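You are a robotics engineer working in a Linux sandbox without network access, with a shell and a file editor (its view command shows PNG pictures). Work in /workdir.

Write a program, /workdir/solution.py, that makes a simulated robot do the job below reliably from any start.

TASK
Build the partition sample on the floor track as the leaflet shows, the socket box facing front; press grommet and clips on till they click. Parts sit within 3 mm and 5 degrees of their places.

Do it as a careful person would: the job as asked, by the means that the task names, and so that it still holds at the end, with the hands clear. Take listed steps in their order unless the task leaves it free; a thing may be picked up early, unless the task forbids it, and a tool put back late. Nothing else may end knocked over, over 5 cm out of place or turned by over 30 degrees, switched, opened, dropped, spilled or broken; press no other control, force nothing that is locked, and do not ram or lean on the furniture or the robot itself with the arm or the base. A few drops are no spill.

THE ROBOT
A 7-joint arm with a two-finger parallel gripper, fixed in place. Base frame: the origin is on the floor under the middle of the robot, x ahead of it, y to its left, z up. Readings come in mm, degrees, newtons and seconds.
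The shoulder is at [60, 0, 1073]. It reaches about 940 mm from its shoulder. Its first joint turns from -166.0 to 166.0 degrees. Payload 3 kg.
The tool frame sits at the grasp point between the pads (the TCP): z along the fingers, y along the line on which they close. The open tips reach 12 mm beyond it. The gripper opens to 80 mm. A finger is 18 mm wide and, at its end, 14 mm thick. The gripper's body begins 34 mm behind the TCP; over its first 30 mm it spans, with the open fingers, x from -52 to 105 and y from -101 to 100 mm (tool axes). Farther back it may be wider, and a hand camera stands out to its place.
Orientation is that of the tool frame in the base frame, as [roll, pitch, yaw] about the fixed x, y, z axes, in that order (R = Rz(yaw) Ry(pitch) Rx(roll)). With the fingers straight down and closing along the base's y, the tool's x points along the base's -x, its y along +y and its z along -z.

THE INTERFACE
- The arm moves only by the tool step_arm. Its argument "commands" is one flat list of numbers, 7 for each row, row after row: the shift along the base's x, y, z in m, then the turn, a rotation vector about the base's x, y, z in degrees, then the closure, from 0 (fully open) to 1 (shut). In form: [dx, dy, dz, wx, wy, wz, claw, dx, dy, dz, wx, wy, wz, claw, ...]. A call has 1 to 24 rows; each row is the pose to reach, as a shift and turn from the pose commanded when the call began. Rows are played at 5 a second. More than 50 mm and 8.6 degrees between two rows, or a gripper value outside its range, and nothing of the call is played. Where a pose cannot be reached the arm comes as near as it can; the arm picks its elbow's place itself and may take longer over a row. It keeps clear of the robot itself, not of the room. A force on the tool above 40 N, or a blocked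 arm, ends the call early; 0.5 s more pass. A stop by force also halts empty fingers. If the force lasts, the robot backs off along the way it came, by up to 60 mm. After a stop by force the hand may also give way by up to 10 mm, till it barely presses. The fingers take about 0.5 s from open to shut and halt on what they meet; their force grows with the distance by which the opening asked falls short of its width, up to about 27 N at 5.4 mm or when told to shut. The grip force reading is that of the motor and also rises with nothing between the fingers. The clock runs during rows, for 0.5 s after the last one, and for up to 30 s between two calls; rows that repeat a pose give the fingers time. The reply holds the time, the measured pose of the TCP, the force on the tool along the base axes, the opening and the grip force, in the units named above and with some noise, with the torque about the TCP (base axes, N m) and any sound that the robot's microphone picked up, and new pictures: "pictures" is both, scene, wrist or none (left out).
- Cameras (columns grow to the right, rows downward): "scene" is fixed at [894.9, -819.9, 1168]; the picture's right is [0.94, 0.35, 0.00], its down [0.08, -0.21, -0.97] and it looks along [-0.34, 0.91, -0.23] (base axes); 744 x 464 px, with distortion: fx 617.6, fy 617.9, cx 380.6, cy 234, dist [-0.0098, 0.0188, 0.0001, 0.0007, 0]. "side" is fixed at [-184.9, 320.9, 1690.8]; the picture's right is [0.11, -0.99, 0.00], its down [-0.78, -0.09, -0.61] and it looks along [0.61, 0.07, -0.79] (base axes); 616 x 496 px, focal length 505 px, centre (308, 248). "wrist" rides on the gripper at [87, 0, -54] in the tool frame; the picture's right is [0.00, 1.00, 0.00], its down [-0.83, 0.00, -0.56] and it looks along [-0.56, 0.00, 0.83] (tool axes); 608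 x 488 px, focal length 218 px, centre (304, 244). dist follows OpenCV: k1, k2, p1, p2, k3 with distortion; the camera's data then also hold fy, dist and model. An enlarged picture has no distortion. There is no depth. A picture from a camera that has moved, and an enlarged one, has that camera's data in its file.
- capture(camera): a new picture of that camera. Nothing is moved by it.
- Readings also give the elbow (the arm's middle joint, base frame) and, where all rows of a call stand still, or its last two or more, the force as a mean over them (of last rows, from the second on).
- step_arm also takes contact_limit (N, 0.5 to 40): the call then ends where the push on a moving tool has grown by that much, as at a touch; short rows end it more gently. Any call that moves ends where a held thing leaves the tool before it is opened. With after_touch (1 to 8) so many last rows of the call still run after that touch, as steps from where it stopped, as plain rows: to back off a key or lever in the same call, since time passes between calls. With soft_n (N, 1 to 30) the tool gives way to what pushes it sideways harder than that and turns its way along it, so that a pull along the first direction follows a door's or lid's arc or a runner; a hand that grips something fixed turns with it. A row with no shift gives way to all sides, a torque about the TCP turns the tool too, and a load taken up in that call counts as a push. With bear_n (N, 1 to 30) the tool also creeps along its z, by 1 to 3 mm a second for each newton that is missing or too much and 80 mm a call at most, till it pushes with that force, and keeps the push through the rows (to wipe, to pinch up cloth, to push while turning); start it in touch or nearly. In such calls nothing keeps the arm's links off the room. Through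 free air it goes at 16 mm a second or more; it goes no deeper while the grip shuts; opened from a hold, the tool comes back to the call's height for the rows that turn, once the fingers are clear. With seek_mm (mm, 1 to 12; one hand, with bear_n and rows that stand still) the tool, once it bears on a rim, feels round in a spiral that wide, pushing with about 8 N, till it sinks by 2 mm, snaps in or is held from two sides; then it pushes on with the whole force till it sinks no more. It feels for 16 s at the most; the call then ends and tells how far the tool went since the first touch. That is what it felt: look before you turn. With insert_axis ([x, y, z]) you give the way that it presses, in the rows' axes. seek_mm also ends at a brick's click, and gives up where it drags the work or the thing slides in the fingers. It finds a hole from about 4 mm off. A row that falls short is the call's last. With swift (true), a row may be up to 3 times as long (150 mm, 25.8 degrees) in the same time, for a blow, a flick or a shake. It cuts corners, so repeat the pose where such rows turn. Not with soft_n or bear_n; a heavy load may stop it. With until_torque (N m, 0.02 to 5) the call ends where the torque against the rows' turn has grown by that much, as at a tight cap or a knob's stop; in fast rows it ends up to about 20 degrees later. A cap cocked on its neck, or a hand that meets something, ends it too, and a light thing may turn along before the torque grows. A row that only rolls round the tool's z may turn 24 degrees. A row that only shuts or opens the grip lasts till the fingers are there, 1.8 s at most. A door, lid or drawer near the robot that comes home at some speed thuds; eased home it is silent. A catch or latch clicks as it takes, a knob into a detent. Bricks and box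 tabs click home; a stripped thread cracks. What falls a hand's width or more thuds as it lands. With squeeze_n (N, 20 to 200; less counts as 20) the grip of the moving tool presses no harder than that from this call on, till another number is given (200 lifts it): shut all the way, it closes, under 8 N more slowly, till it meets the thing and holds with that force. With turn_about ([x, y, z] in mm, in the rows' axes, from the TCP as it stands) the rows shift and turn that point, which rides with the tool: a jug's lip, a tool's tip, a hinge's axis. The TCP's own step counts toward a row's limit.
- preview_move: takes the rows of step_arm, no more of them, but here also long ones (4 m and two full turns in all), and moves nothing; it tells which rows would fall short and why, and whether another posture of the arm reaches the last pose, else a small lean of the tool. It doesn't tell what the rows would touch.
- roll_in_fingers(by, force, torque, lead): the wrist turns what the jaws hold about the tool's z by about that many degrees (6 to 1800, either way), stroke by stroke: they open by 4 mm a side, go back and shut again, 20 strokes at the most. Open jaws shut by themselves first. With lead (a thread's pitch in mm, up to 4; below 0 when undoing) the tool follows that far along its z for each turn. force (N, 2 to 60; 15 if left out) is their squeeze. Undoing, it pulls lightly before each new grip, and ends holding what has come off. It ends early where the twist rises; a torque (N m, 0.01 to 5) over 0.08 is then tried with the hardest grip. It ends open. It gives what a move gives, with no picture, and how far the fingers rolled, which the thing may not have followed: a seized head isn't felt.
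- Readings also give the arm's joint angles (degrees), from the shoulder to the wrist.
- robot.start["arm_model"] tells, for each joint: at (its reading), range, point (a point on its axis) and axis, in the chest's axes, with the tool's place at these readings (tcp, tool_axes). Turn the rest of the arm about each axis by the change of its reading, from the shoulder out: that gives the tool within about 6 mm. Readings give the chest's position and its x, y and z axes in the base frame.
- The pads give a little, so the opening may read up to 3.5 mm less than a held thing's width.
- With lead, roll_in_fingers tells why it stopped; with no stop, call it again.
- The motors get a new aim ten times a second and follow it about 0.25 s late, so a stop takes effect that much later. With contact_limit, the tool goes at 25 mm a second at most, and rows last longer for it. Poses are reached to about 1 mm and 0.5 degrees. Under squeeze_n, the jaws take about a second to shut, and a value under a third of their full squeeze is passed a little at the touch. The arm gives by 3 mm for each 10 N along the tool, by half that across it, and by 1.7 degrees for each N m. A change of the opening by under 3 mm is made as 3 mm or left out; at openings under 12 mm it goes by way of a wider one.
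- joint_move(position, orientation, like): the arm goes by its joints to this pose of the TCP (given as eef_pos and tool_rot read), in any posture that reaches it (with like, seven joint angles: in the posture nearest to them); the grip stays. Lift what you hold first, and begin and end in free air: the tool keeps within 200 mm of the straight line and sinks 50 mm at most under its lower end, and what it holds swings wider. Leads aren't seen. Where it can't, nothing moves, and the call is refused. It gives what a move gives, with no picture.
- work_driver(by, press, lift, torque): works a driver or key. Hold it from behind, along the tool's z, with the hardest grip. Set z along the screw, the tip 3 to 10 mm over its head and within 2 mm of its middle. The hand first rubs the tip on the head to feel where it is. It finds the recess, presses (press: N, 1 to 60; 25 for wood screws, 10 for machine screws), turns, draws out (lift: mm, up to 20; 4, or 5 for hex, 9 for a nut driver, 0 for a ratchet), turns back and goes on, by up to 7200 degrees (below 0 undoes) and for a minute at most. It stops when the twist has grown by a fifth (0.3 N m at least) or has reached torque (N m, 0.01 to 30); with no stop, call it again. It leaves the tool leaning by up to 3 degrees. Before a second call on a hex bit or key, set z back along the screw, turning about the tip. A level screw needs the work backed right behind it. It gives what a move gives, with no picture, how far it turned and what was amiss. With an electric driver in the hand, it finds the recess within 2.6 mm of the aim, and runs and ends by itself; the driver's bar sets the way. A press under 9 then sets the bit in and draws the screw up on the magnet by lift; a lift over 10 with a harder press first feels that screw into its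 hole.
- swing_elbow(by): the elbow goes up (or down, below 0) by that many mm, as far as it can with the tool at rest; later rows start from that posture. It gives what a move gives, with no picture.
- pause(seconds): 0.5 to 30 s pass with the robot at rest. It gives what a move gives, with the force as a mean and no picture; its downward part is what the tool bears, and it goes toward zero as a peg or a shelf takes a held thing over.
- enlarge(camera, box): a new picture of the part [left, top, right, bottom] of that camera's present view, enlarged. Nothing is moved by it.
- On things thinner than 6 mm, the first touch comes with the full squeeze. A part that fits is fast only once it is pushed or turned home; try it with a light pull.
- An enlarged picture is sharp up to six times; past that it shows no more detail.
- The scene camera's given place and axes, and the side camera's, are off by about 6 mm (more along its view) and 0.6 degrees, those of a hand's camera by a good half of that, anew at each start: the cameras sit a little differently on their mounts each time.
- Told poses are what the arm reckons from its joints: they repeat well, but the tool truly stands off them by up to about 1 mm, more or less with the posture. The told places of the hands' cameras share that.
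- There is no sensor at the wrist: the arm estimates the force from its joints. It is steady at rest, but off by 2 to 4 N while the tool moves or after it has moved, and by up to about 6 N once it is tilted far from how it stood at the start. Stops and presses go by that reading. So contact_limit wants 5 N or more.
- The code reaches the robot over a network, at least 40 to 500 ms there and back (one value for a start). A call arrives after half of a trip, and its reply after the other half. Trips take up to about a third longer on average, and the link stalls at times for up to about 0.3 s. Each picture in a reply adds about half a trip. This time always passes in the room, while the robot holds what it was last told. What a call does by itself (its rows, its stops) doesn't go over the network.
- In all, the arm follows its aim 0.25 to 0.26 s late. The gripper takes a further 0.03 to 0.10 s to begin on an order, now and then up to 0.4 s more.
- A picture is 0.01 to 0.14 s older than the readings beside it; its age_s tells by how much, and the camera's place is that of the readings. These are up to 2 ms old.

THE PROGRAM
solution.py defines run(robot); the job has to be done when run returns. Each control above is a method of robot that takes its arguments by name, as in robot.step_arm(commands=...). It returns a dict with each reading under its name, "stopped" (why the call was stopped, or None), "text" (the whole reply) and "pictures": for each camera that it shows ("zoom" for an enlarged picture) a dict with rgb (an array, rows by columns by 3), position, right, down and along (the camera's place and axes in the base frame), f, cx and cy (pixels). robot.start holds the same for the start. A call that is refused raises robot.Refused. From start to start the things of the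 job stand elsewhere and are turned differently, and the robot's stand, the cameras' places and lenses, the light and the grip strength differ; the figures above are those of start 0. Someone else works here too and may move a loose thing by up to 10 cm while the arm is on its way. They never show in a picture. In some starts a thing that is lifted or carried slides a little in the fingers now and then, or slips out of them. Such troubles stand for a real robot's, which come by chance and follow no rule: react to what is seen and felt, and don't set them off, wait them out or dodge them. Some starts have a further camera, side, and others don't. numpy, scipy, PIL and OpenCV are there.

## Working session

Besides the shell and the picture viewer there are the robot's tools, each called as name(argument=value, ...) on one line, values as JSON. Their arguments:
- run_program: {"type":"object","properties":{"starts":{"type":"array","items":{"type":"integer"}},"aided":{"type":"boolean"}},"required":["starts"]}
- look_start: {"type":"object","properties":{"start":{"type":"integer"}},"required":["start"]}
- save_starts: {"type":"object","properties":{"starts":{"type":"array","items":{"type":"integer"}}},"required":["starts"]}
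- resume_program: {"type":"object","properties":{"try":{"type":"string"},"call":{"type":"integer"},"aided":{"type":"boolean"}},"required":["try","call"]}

Start 0 reads:
time_s: 0.0
eef_pos: [485.5, -55.9, 1016.8]
tool_rot: [180.0, 0.0, 180.0]
wrist_force: [0.0, 0.0, 0.0]
ft_torque: [0.0, 0.0, 0.0]
width: 79.9
grasp_force: 0.0
joint angles: [-6.1, -16.4, -1.4, 145.1, -0.5, 51.3, -7.1]
elbow: [50.3, -1.2, 1399.0]
chest position: [-0.1, 0.0, 1073.0]
chest axes: [[1.0, 0.0, 0.0], [0.0, 1.0, 0.0], [0.0, 0.0, 1.0]]
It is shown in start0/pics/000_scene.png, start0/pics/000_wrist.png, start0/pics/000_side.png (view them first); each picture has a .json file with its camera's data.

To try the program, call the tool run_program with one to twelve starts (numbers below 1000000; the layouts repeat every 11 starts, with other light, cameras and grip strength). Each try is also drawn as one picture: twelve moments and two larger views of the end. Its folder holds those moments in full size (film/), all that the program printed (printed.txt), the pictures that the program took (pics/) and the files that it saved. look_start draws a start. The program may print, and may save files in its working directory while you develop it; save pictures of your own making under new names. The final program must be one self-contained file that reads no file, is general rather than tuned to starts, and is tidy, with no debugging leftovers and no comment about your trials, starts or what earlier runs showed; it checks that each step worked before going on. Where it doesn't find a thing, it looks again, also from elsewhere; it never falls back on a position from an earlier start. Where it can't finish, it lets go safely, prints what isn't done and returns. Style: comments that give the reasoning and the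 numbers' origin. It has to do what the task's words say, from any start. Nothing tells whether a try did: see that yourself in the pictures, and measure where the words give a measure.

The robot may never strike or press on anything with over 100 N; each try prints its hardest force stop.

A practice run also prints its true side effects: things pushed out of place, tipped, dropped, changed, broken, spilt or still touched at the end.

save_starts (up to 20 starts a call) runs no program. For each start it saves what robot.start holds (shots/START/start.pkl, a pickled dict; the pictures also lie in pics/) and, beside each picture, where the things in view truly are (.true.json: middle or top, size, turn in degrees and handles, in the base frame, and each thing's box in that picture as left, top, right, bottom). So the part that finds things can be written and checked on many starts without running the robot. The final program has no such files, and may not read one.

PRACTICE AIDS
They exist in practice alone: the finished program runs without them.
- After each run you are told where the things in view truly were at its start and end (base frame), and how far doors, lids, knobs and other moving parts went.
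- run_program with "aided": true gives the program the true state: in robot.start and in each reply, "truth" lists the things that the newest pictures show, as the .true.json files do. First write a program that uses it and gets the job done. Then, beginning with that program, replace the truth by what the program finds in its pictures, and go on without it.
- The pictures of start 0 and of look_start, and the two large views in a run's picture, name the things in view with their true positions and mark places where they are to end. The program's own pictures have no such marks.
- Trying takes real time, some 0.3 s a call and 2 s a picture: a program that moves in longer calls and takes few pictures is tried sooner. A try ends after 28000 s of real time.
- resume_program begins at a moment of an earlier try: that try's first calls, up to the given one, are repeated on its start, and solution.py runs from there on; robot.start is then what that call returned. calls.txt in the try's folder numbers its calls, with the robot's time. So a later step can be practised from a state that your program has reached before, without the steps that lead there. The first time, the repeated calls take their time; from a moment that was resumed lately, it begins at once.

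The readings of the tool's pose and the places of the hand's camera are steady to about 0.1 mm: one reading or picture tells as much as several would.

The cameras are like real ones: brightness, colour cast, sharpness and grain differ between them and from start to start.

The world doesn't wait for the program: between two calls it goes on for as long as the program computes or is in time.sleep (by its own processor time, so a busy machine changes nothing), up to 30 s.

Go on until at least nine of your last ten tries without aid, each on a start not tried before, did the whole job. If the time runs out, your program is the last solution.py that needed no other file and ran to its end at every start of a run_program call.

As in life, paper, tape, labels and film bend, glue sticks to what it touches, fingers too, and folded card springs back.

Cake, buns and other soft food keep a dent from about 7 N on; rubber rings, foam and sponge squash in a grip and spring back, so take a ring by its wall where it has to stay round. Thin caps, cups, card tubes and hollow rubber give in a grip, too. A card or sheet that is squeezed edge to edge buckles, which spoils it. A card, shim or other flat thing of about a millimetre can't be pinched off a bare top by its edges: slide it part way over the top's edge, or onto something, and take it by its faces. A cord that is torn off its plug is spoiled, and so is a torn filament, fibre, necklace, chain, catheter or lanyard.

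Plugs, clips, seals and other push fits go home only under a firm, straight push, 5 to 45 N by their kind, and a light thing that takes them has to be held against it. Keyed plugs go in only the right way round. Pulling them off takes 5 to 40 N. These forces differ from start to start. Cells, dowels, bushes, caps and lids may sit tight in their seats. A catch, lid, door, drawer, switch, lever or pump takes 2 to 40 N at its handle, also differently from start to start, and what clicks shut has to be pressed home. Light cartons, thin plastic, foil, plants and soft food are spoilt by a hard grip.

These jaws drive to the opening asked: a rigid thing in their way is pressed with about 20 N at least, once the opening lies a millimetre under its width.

```bash
cd /workdir; ls -laR . | head -50; cat start0/pics/*.json; nproc; free -g
```

```text
.:
total 16
drwxr-xr-x  4 agent agent 4096 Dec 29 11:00 .
drwxr-xr-x 22 root  root  4096 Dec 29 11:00 ..
drwxr-xr-x  2 agent agent 4096 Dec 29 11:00 pics
drwxr-xr-x  3 agent agent 4096 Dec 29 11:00 start0

./pics:
total 8
drwxr-xr-x 2 agent agent 4096 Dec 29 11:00 .
drwxr-xr-x 4 agent agent 4096 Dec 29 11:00 ..

./start0:
total 12
drwxr-xr-x 3 agent agent 4096 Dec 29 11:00 .
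drwxr-xr-x 4 agent agent 4096 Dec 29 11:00 ..
drwxr-xr-x 2 agent agent 4096 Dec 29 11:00 pics

./start0/pics:
total 1332
drwxr-xr-x 2 agent agent   4096 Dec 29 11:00 .
drwxr-xr-x 3 agent agent   4096 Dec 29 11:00 ..
-rw-r--r-- 1 agent agent    274 Jan  1  1970 000_scene.json
-rw-r--r-- 1 agent agent 456598 Jan  1  1970 000_scene.png
-rw-r--r-- 1 agent agent    197 Jan  1  1970 000_side.json
-rw-r--r-- 1 agent agent 434055 Jan  1  1970 000_side.png
-rw-r--r-- 1 agent agent    192 Jan  1  1970 000_wrist.json
-rw-r--r-- 1 agent agent 448579 Jan  1  1970 000_wrist.png
{"position": [894.9, -819.9, 1168.0], "right": [0.9363, 0.3512, 0.0], "down": [0.0805, -0.2145, -0.9734], "along": [-0.3419, 0.9114, -0.2291], "f": 617.6, "cx": 380.6, "cy": 234.0, "fy": 617.9, "dist": [-0.0098, 0.0188, 0.0001, 0.0007, 0], "model": "radial", "age_s": 0.038}{"position": [-184.9, 320.9, 1690.8], "right": [0.1117, -0.9937, 0.0], "down": [-0.7848, -0.0882, -0.6135], "along": [0.6096, 0.0685, -0.7897], "f": 505.0, "cx": 308.0, "cy": 248.0, "age_s": 0.035}{"position": [399.6, -55.6, 1069.7], "right": [-0.0001, 1.0, 0.0012], "down": [0.827, -0.0005, 0.5624], "along": [0.5624, 0.0011, -0.827], "f": 217.6, "cx": 304.0, "cy": 244.0, "age_s": 0.033}2
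               total        used        free      shared  buff/cache   available
Mem:               3           0           3           0           0           3
Swap:              0           0           0
```

View /workdir/start0/pics/000_scene.png

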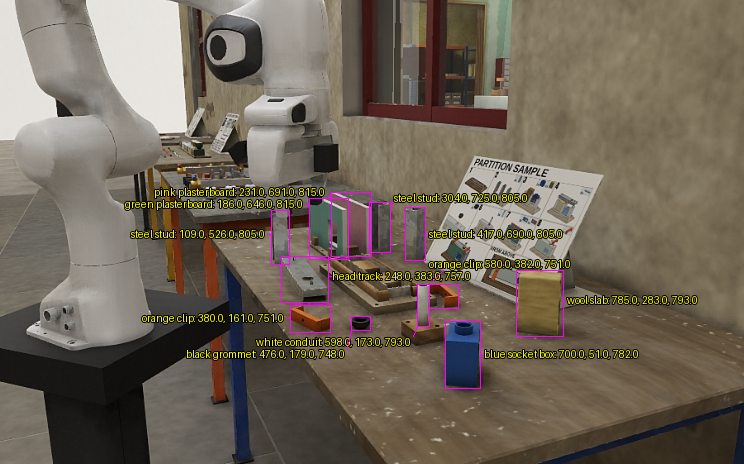

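View /workdir/start0/pics/000_wrist.png

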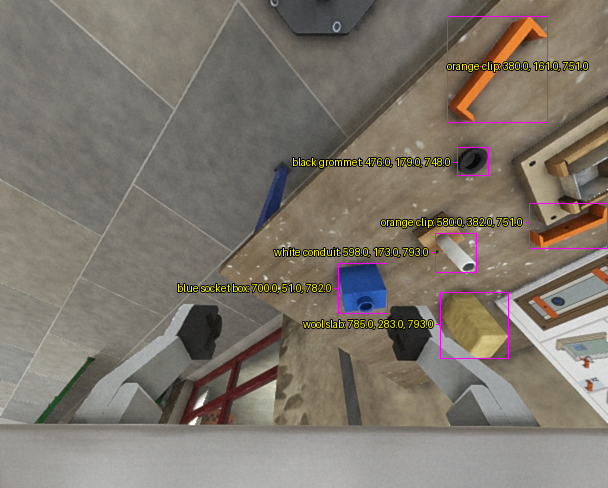

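View /workdir/start0/pics/000_side.png

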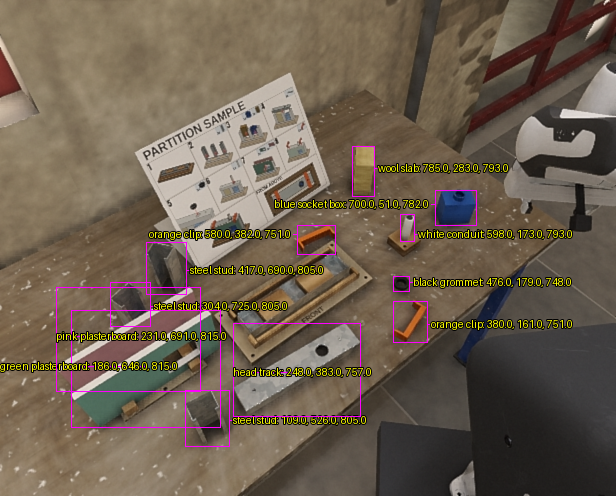

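save_starts(starts=[0,1,2,3,4,5,6,7,8,9,10,11,12,13,14,15,16,17,18,19])

```text
shots/0: start.pkl, pics/000_scene.true.json, pics/000_wrist.true.json, pics/000_side.true.json
shots/1: start.pkl, pics/000_scene.true.json, pics/000_wrist.true.json, pics/000_side.true.json
shots/2: start.pkl, pics/000_scene.true.json, pics/000_wrist.true.json, pics/000_side.true.json
shots/3: start.pkl, pics/000_scene.true.json, pics/000_wrist.true.json, pics/000_side.true.json
shots/4: start.pkl, pics/000_scene.true.json, pics/000_wrist.true.json, pics/000_side.true.json
shots/5: start.pkl, pics/000_scene.true.json, pics/000_wrist.true.json, pics/000_side.true.json
shots/6: start.pkl, pics/000_scene.true.json, pics/000_wrist.true.json, pics/000_side.true.json
shots/7: start.pkl, pics/000_scene.true.json, pics/000_wrist.true.json, pics/000_side.true.json
shots/8: start.pkl, pics/000_scene.true.json, pics/000_wrist.true.json, pics/000_side.true.json
shots/9: start.pkl, pics/000_scene.true.json, pics/000_wrist.true.json, pics/000_side.true.json
shots/10: start.pkl, pics/000_scene.true.json, pics/000_wrist.true.json, pics/000_side.true.json
shots/11: start.pkl, pics/000_scene.true.json, pics/000_wrist.true.json, pics/000_side.true.json
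shots/12: start.pkl, pics/000_scene.true.json, pics/000_wrist.true.json, pics/000_side.true.json
shots/13: start.pkl, pics/000_scene.true.json, pics/000_wrist.true.json, pics/000_side.true.json
shots/14: start.pkl, pics/000_scene.true.json, pics/000_wrist.true.json, pics/000_side.true.json
shots/15: start.pkl, pics/000_scene.true.json, pics/000_wrist.true.json, pics/000_side.true.json
shots/16: start.pkl, pics/000_scene.true.json, pics/000_wrist.true.json, pics/000_side.true.json
shots/17: start.pkl, pics/000_scene.true.json, pics/000_wrist.true.json, pics/000_side.true.json
shots/18: start.pkl, pics/000_scene.true.json, pics/000_wrist.true.json, pics/000_side.true.json
shots/19: start.pkl, pics/000_scene.true.json, pics/000_wrist.true.json, pics/000_side.true.json
```

```bash
cd /workdir; cat > solution.py <<'EOF'
import numpy as np, pickle
from PIL import Image
def run(robot):
    s = robot.start
    print({k:(v if k!='pictures' else list(v)) for k,v in s.items()})
    print([m for m in dir(robot) if not m.startswith('_')])
    for cam, box in [('side',[130,65,340,270]),('side',[135,110,240,215]),('side',[215,70,320,175]),('side',[160,170,265,275]),('side',[230,130,335,235]),('side',[205,235,380,370]),('scene',[420,150,610,310]),('scene',[300,230,430,325])]:
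        r = robot.enlarge(camera=cam, box=box)
        print(r['text'])
        print({k:(v if k!='rgb' else v.shape) for k,v in r['pictures']['zoom'].items()})
EOF
```

```text
(no output)
```

run_program(starts=[0], aided=true)

```text
start 0: the program ran to its end; ended at 1 s after 8 calls; force stops 0; side effects: none; picture: runs/002_start0/film.png
truly, at the start (base frame, mm): steel stud middle [417.0, 690.0, 805.0], turned 171.0 degrees; steel stud middle [304.0, 725.0, 805.0], turned -120.0 degrees; steel stud middle [109.0, 526.0, 805.0], turned -143.0 degrees; wool slab middle [785.0, 283.0, 793.0], turned -178.0 degrees; blue socket box middle [700.0, 51.0, 782.0], turned 100.0 degrees; head track middle [248.0, 383.0, 757.0], turned -51.0 degrees; white conduit middle [598.0, 173.0, 793.0], turned -135.0 degrees; green plasterboard middle [186.0, 646.0, 815.0], turned -45.0 degrees; pink plasterboard middle [231.0, 691.0, 815.0], turned -45.0 degrees; black grommet middle [476.0, 179.0, 748.0], turned 158.0 degrees; orange clip middle [380.0, 161.0, 751.0], turned -118.0 degrees; orange clip middle [580.0, 382.0, 751.0], turned 36.0 degrees
truly, at the end (base frame, mm): steel stud middle [417.0, 690.0, 805.0], turned 171.0 degrees; steel stud middle [304.0, 725.0, 805.0], turned -120.0 degrees; steel stud middle [109.0, 526.0, 805.0], turned -143.0 degrees; wool slab middle [785.0, 283.0, 793.0], turned -178.0 degrees; blue socket box middle [700.0, 51.0, 782.0], turned 100.0 degrees; head track middle [248.0, 383.0, 757.0], turned -51.0 degrees; white conduit middle [598.0, 173.0, 793.0], turned -135.0 degrees; green plasterboard middle [186.0, 646.0, 815.0], turned -45.0 degrees; pink plasterboard middle [231.0, 691.0, 815.0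], turned -45.0 degrees; black grommet middle [476.0, 179.0, 748.0], turned 158.0 degrees; orange clip middle [380.0, 161.0, 751.0], turned -118.0 degrees; orange clip middle [580.0, 382.0, 751.0], turned 36.0 degrees
-0.0001, 0.0001], [-0.0001, 1.0, 0.0], [-0.0001, 0.0, -1.0]]}}
['Refused', 'start']
2.42 times; it has an f, cx and cy of its own
{'position': array([-184.9,  320.9, 1690.8]), 'right': array([ 0.1117, -0.9937,  0.    ]), 'down': array([-0.7848, -0.0882, -0.6135]), 'along': array([ 0.6096,  0.0685, -0.7897]), 'f': 1221.9, 'cx': 484.6, 'cy': 442.8, 'age_s': 0.024, 'rgb': (496, 616, 3)}
4.72 times; it has an f, cx and cy of its own
{'position': array([-184.9,  320.9, 1690.8]), 'right': array([ 0.1117, -0.9937,  0.    ]), 'down': array([-0.7848, -0.0882, -0.6135]), 'along': array([ 0.6096,  0.0685, -0.7897]), 'f': 2385.7, 'cx': 877.2, 'cy': 651.9, 'age_s': 0.051, 'rgb': (496, 616, 3)}
4.72 times; it has an f, cx and cy of its own
{'position': array([-184.9,  320.9, 1690.8]), 'right': array([ 0.1117, -0.9937,  0.    ]), 'down': array([-0.7848, -0.0882, -0.6135]), 'along': array([ 0.6096,  0.0685, -0.7897]), 'f': 2385.7, 'cx': 499.3, 'cy': 840.8, 'age_s': 0.034, 'rgb': (496, 616, 3)}
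4.72 times; it has an f, cx and cy of its own
{'position': array([-184.9,  320.9, 1690.8]), 'right': array([ 0.1117, -0.9937,  0.    ]), 'down': array([-0.7848, -0.0882, -0.6135]), 'along': array([ 0.6096,  0.0685, -0.7897]), 'f': 2385.7, 'cx': 759.1, 'cy': 368.5, 'age_s': 0.027, 'rgb': (496, 616, 3)}
4.72 times; it has an f, cx and cy of its own
{'position': array([-184.9,  320.9, 1690.8]), 'right': array([ 0.1117, -0.9937,  0.    ]), 'down': array([-0.7848, -0.0882, -0.6135]), 'along': array([ 0.6096,  0.0685, -0.7897]), 'f': 2385.7, 'cx': 428.5, 'cy': 557.4, 'age_s': 0.043, 'rgb': (496, 616, 3)}
3.52 times; it has an f, cx and cy of its own
{'position': array([-184.9,  320.9, 1690.8]), 'right': array([ 0.1117, -0.9937,  0.    ]), 'down': array([-0.7848, -0.0882, -0.6135]), 'along': array([ 0.6096,  0.0685, -0.7897]), 'f': 1777.7, 'cx': 362.6, 'cy': 56.2, 'age_s': 0.036, 'rgb': (496, 616, 3)}
2.88 times; it has an f, cx and cy of its own
{'position': array([ 894.9, -819.9, 1168. ]), 'right': array([0.9363, 0.3512, 0.    ]), 'down': array([ 0.0805, -0.2145, -0.9734]), 'along': array([-0.3419,  0.9114, -0.2291]), 'f': 1781.5, 'cx': -15.9, 'cy': 242.3, 'age_s': 0.033, 'rgb': (462, 744, 3)}
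4.86 times; it has an f, cx and cy of its own
{'position': array([ 894.9, -819.9, 1168. ]), 'right': array([0.9363, 0.3512, 0.    ]), 'down': array([ 0.0805, -0.2145, -0.9734]), 'along': array([-0.3419,  0.9114, -0.2291]), 'f': 3002.8, 'cx': 447.9, 'cy': 19.2, 'age_s': 0.049, 'rgb': (462, 744, 3)}
```

```bash
cd /workdir; ls -R runs | head -60; cat runs/002_start0/printed.txt | head -c 5000; echo; cat shots/0/pics/000_side.true.json
```

```text
runs:
002_start0

runs/002_start0:
calls.txt
film
film.png
pics
printed.txt
solution.py

runs/002_start0/film:
00_0s.png
01_0s.png
02_0s.png
03_0s.png
04_0s.png
05_0s.png
06_1s.png
07_1s.png
08_1s.png
09_1s.png
10_1s.png
11_1s.png

runs/002_start0/pics:
000_scene.json
000_scene.png
000_side.json
000_side.png
000_wrist.json
000_wrist.png
001_zoom.json
001_zoom.png
002_zoom.json
002_zoom.png
003_zoom.json
003_zoom.png
004_zoom.json
004_zoom.png
005_zoom.json
005_zoom.png
006_zoom.json
006_zoom.png
007_zoom.json
007_zoom.png
008_zoom.json
008_zoom.png
{'stopped': None, 'text': 'time_s: 0.0\neef_pos: [485.5, -55.9, 1016.8]\ntool_rot: [180.0, 0.0, 180.0]\nwrist_force: [0.0, 0.0, 0.0]\nft_torque: [0.0, 0.0, 0.0]\nwidth: 79.9\ngrasp_force: 0.0\njoint angles: [-6.1, -16.4, -1.4, 145.1, -0.5, 51.3, -7.1]\nelbow: [50.3, -1.2, 1399.0]\nchest position: [-0.1, 0.0, 1073.0]\nchest axes: [[1.0, 0.0, 0.0], [0.0, 1.0, 0.0], [0.0, 0.0, 1.0]]', 'time_s': 0.0, 'eef_pos': [485.5, -55.9, 1016.8], 'tool_rot': [180.0, 0.0, 180.0], 'wrist_force': [0.0, 0.0, 0.0], 'ft_torque': [0.0, 0.0, 0.0], 'width': 79.9, 'grasp_force': 0.0, 'joint angles': [-6.1, -16.4, -1.4, 145.1, -0.5, 51.3, -7.1], 'elbow': [50.3, -1.2, 1399.0], 'chest position': [-0.1, 0.0, 1073.0], 'chest axes': [[1.0, 0.0, 0.0], [0.0, 1.0, 0.0], [0.0, 0.0, 1.0]], 'truth': [{'name': 'steel stud',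 'centre': [417.0, 690.0, 805.0], 'size': [35.0, 48.0, 130.0], 'yaw': 171.0, 'tilt': 0, 'foot_top_z': [740.0, 870.0]}, {'name': 'steel stud', 'centre': [304.0, 725.0, 805.0], 'size': [35.0, 48.0, 130.0], 'yaw': -120.0, 'tilt': 0, 'foot_top_z': [740.0, 870.0]}, {'name': 'steel stud', 'centre': [109.0, 526.0, 805.0], 'size': [35.0, 48.0, 130.0], 'yaw': -143.0, 'tilt': 0, 'foot_top_z': [740.0, 870.0]}, {'name': 'wool slab', 'centre': [785.0, 283.0, 793.0], 'size': [73.0, 46.0, 107.0], 'yaw': -178.0, 'tilt': 0, 'foot_top_z': [740.0, 847.0]}, {'name': 'blue socket box', 'centre': [700.0, 51.0, 782.0], 'size': [74.0, 47.0, 85.0], 'yaw': 100.0, 'tilt': 0, 'foot_top_z': [740.0, 825.0]}, {'name': 'head track', 'centre': [248.0, 383.0, 757.0], 'size': [262.0, 53.0, 34.0], 'yaw': -51.0, 'tilt': 0, 'foot_top_z': [740.0, 774.0]}, {'name': 'white conduit', 'centre': [598.0, 173.0, 793.0], 'size': [20.0, 20.0, 90.0], 'yaw': -135.0, 'tilt': 0, 'foot_top_z': [748.0, 838.0]}, {'name': 'green plasterboard', 'centre': [186.0, 646.0, 815.0], 'size': [262.0, 12.0, 134.0], 'yaw': -45.0, 'tilt': 0, 'foot_top_z': [748.0, 882.0]}, {'name': 'pink plasterboard', 'centre': [231.0, 691.0, 815.0], 'size': [262.0, 12.0, 134.0], 'yaw': -45.0, 'tilt': 0, 'foot_top_z': [748.0, 882.0]}, {'name': 'black grommet', 'centre': [476.0, 179.0, 748.0], 'size': [35.0, 35.0, 16.0], 'yaw': 158.0, 'tilt': 0, 'foot_top_z': [740.0, 756.0]}, {'name': 'orange clip', 'centre': [380.0, 161.0, 751.0], 'size': [22.0, 89.0, 31.0], 'yaw': -118.0, 'tilt': 90, 'foot_top_z': [740.0, 762.0]}, {'name': 'orange clip', 'centre': [580.0, 382.0, 751.0], 'size': [22.0, 89.0, 31.0], 'yaw': 36.0, 'tilt': 90, 'foot_top_z': [740.0, 762.0]}], 'pictures': ['scene', 'wrist', 'side'], 'arm_model': {'at': [-6.05, -16.39, -1.4, 145.07, -0.51, 51.33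, -7.09], 'range': [[-164.0, 164.0], [-99.0, 99.0], [-164.0, 164.0], [6.0, 174.0], [-164.0, 164.0], [-33.0, 179.0], [-209.0, 119.0]], 'point': [[60.0, 0.0, 0.0], [60.0, 0.0, 0.0], [-28.7, 9.4, 303.2], [49.8, -0.9, 326.4], [398.4, -45.0, 150.9], [398.4, -45.0, 150.9], [485.7, -55.8, 43.8]], 'axis': [[0.0, 0.0, 1.0], [0.1054, 0.9944, 0.0], [-0.2806, 0.0298, 0.9594], [0.1287, 0.9917, 0.0069], [0.7747, -0.0962, -0.6249], [0.1233, 0.9924, 0.0], [-0.0001, 0.0, -1.0]], 'slides': [False, False, False, False, False, False, False], 'tcp': [485.7, -55.8, -56.2], 'tool_axes': [[-1.0, -0.0001, 0.0001], [-0.0001, 1.0, 0.0], [-0.0001, 0.0, -1.0]]}}
['Refused', 'start']
2.42 times; it has an f, cx and cy of its own
{'position': array([-184.9,  320.9, 1690.8]), 'right': array([ 0.1117, -0.9937,  0.    ]), 'down': array([-0.7848, -0.0882, -0.6135]), 'along': array([ 0.6096,  0.0685, -0.7897]), 'f': 1221.9, 'cx': 484.6, 'cy': 442.8, 'age_s': 0.024, 'rgb': (496, 616, 3)}
4.72 times; it has an f, cx and cy of its own
{'position': array([-184.9,  320.9, 1690.8]), 'right': array([ 0.1117, -0.9937,  0.    ]), 'down': array([-0.7848, -0.0882, -0.6135]), 'along': array([ 0.6096,  0.0685, -0.7897]), 'f': 2385.7, 'cx': 877.2, 'cy': 651.9, 'age_s': 0.051, 'rgb': (496, 616, 3)}
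4.72 times; it has an f, cx and cy of its own
{'position': array([-184.9,  320.9, 1690.8]), 'right': array([ 0.1117, -0.9937,  0.    ]), 'down': array([-0.7848, -0.0882, -0.6135]), 'along': array([ 0.6096,  0.0685, -0.7897]), 'f': 2385.7, 'cx': 499.3, 'cy': 840.8, 'age_s': 0.034, 'rgb': (496, 616, 3)}
4.72 times; it has an f, cx and cy of its own
{'position': array([-184.9,  320.9, 1690.8]), 'right': array([ 0.1117, -0.9937,  0.    ]), 'down': array([-0.7848, -0.0882, -0.6135]), 'along': array([ 0.6096,  0.0685, -0.7897]), 'f': 2385.7, 'cx': 759.1, 'cy': 368.5, 'age_s': 0.027, 'rgb': (496, 616, 3)}
4.72 times; it has an f, cx and cy of its own
{'position': array([-184.9,  320.9, 1690.8]), 'right': array([ 0.1117, -0.9937,  0.    ]), 'down': array([-0.7848, -0.0882, -0.6135]), 'along': array([ 0.6096,  0.0685, -0.7897]), 'f': 2385.7, 'cx': 428.5, 'cy': 557.4, 'age_s': 0.043, 'rgb': (496, 616, 3)}
3.52 times; it has an f, cx and cy of its own
{'position': array([-184.9,  320.9, 1690.8]), 'right': array([ 0.1117, -0.9937,  0.    ]), 'down': array([-0.7848, -0.0882, -0.6135]), 'along': array([ 0.6096,  0.0685, -0.7897])
{"time_s": 0.0, "things": [{"name": "steel stud", "centre": [417.0, 690.0, 805.0], "size": [35.0, 48.0, 130.0], "yaw": 171.0, "tilt": 0, "foot_top_z": [740.0, 870.0], "box": [146, 242, 186, 294]}, {"name": "steel stud", "centre": [304.0, 725.0, 805.0], "size": [35.0, 48.0, 130.0], "yaw": -120.0, "tilt": 0, "foot_top_z": [740.0, 870.0], "box": [110, 282, 150, 326]}, {"name": "steel stud", "centre": [109.0, 526.0, 805.0], "size": [35.0, 48.0, 130.0], "yaw": -143.0, "tilt": 0, "foot_top_z": [740.0, 870.0], "box": [185, 390, 229, 446]}, {"name": "wool slab", "centre": [785.0, 283.0, 793.0], "size": [73.0, 46.0, 107.0], "yaw": -178.0, "tilt": 0, "foot_top_z": [740.0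, 847.0], "box": [352, 146, 374, 196]}, {"name": "blue socket box", "centre": [700.0, 51.0, 782.0], "size": [74.0, 47.0, 85.0], "yaw": 100.0, "tilt": 0, "foot_top_z": [740.0, 825.0], "box": [435, 190, 476, 225]}, {"name": "head track", "centre": [248.0, 383.0, 757.0], "size": [262.0, 53.0, 34.0], "yaw": -51.0, "tilt": 0, "foot_top_z": [740.0, 774.0], "box": [233, 323, 360, 416]}, {"name": "white conduit", "centre": [598.0, 173.0, 793.0], "size": [20.0, 20.0, 90.0], "yaw": -135.0, "tilt": 0, "foot_top_z": [748.0, 838.0], "box": [400, 214, 414, 241]}, {"name": "green plasterboard", "centre": [186.0, 646.0, 815.0], "size": [262.0, 12.0, 134.0], "yaw": -45.0, "tilt": 0, "foot_top_z": [748.0, 882.0], "box": [71, 310, 220, 427]}, {"name": "pink plasterboard", "centre": [231.0, 691.0, 815.0], "size": [262.0, 12.0, 134.0], "yaw": -45.0, "tilt": 0, "foot_top_z": [748.0, 882.0], "box": [56, 287, 200, 391]}, {"name": "black grommet", "centre": [476.0, 179.0, 748.0], "size": [35.0, 35.0, 16.0], "yaw": 158.0, "tilt": 0, "foot_top_z": [740.0, 756.0], "box": [393, 276, 409, 291]}, {"name": "orange clip", "centre": [380.0, 161.0, 751.0], "size": [22.0, 89.0, 31.0], "yaw": -118.0, "tilt": 90, "foot_top_z": [740.0, 762.0], "box": [393, 301, 427, 342]}, {"name": "orange clip", "centre": [580.0, 382.0, 751.0], "size": [22.0, 89.0, 31.0], "yaw": 36.0, "tilt": 90, "foot_top_z": [740.0, 762.0], "box": [297, 225, 335, 254]}]}
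```

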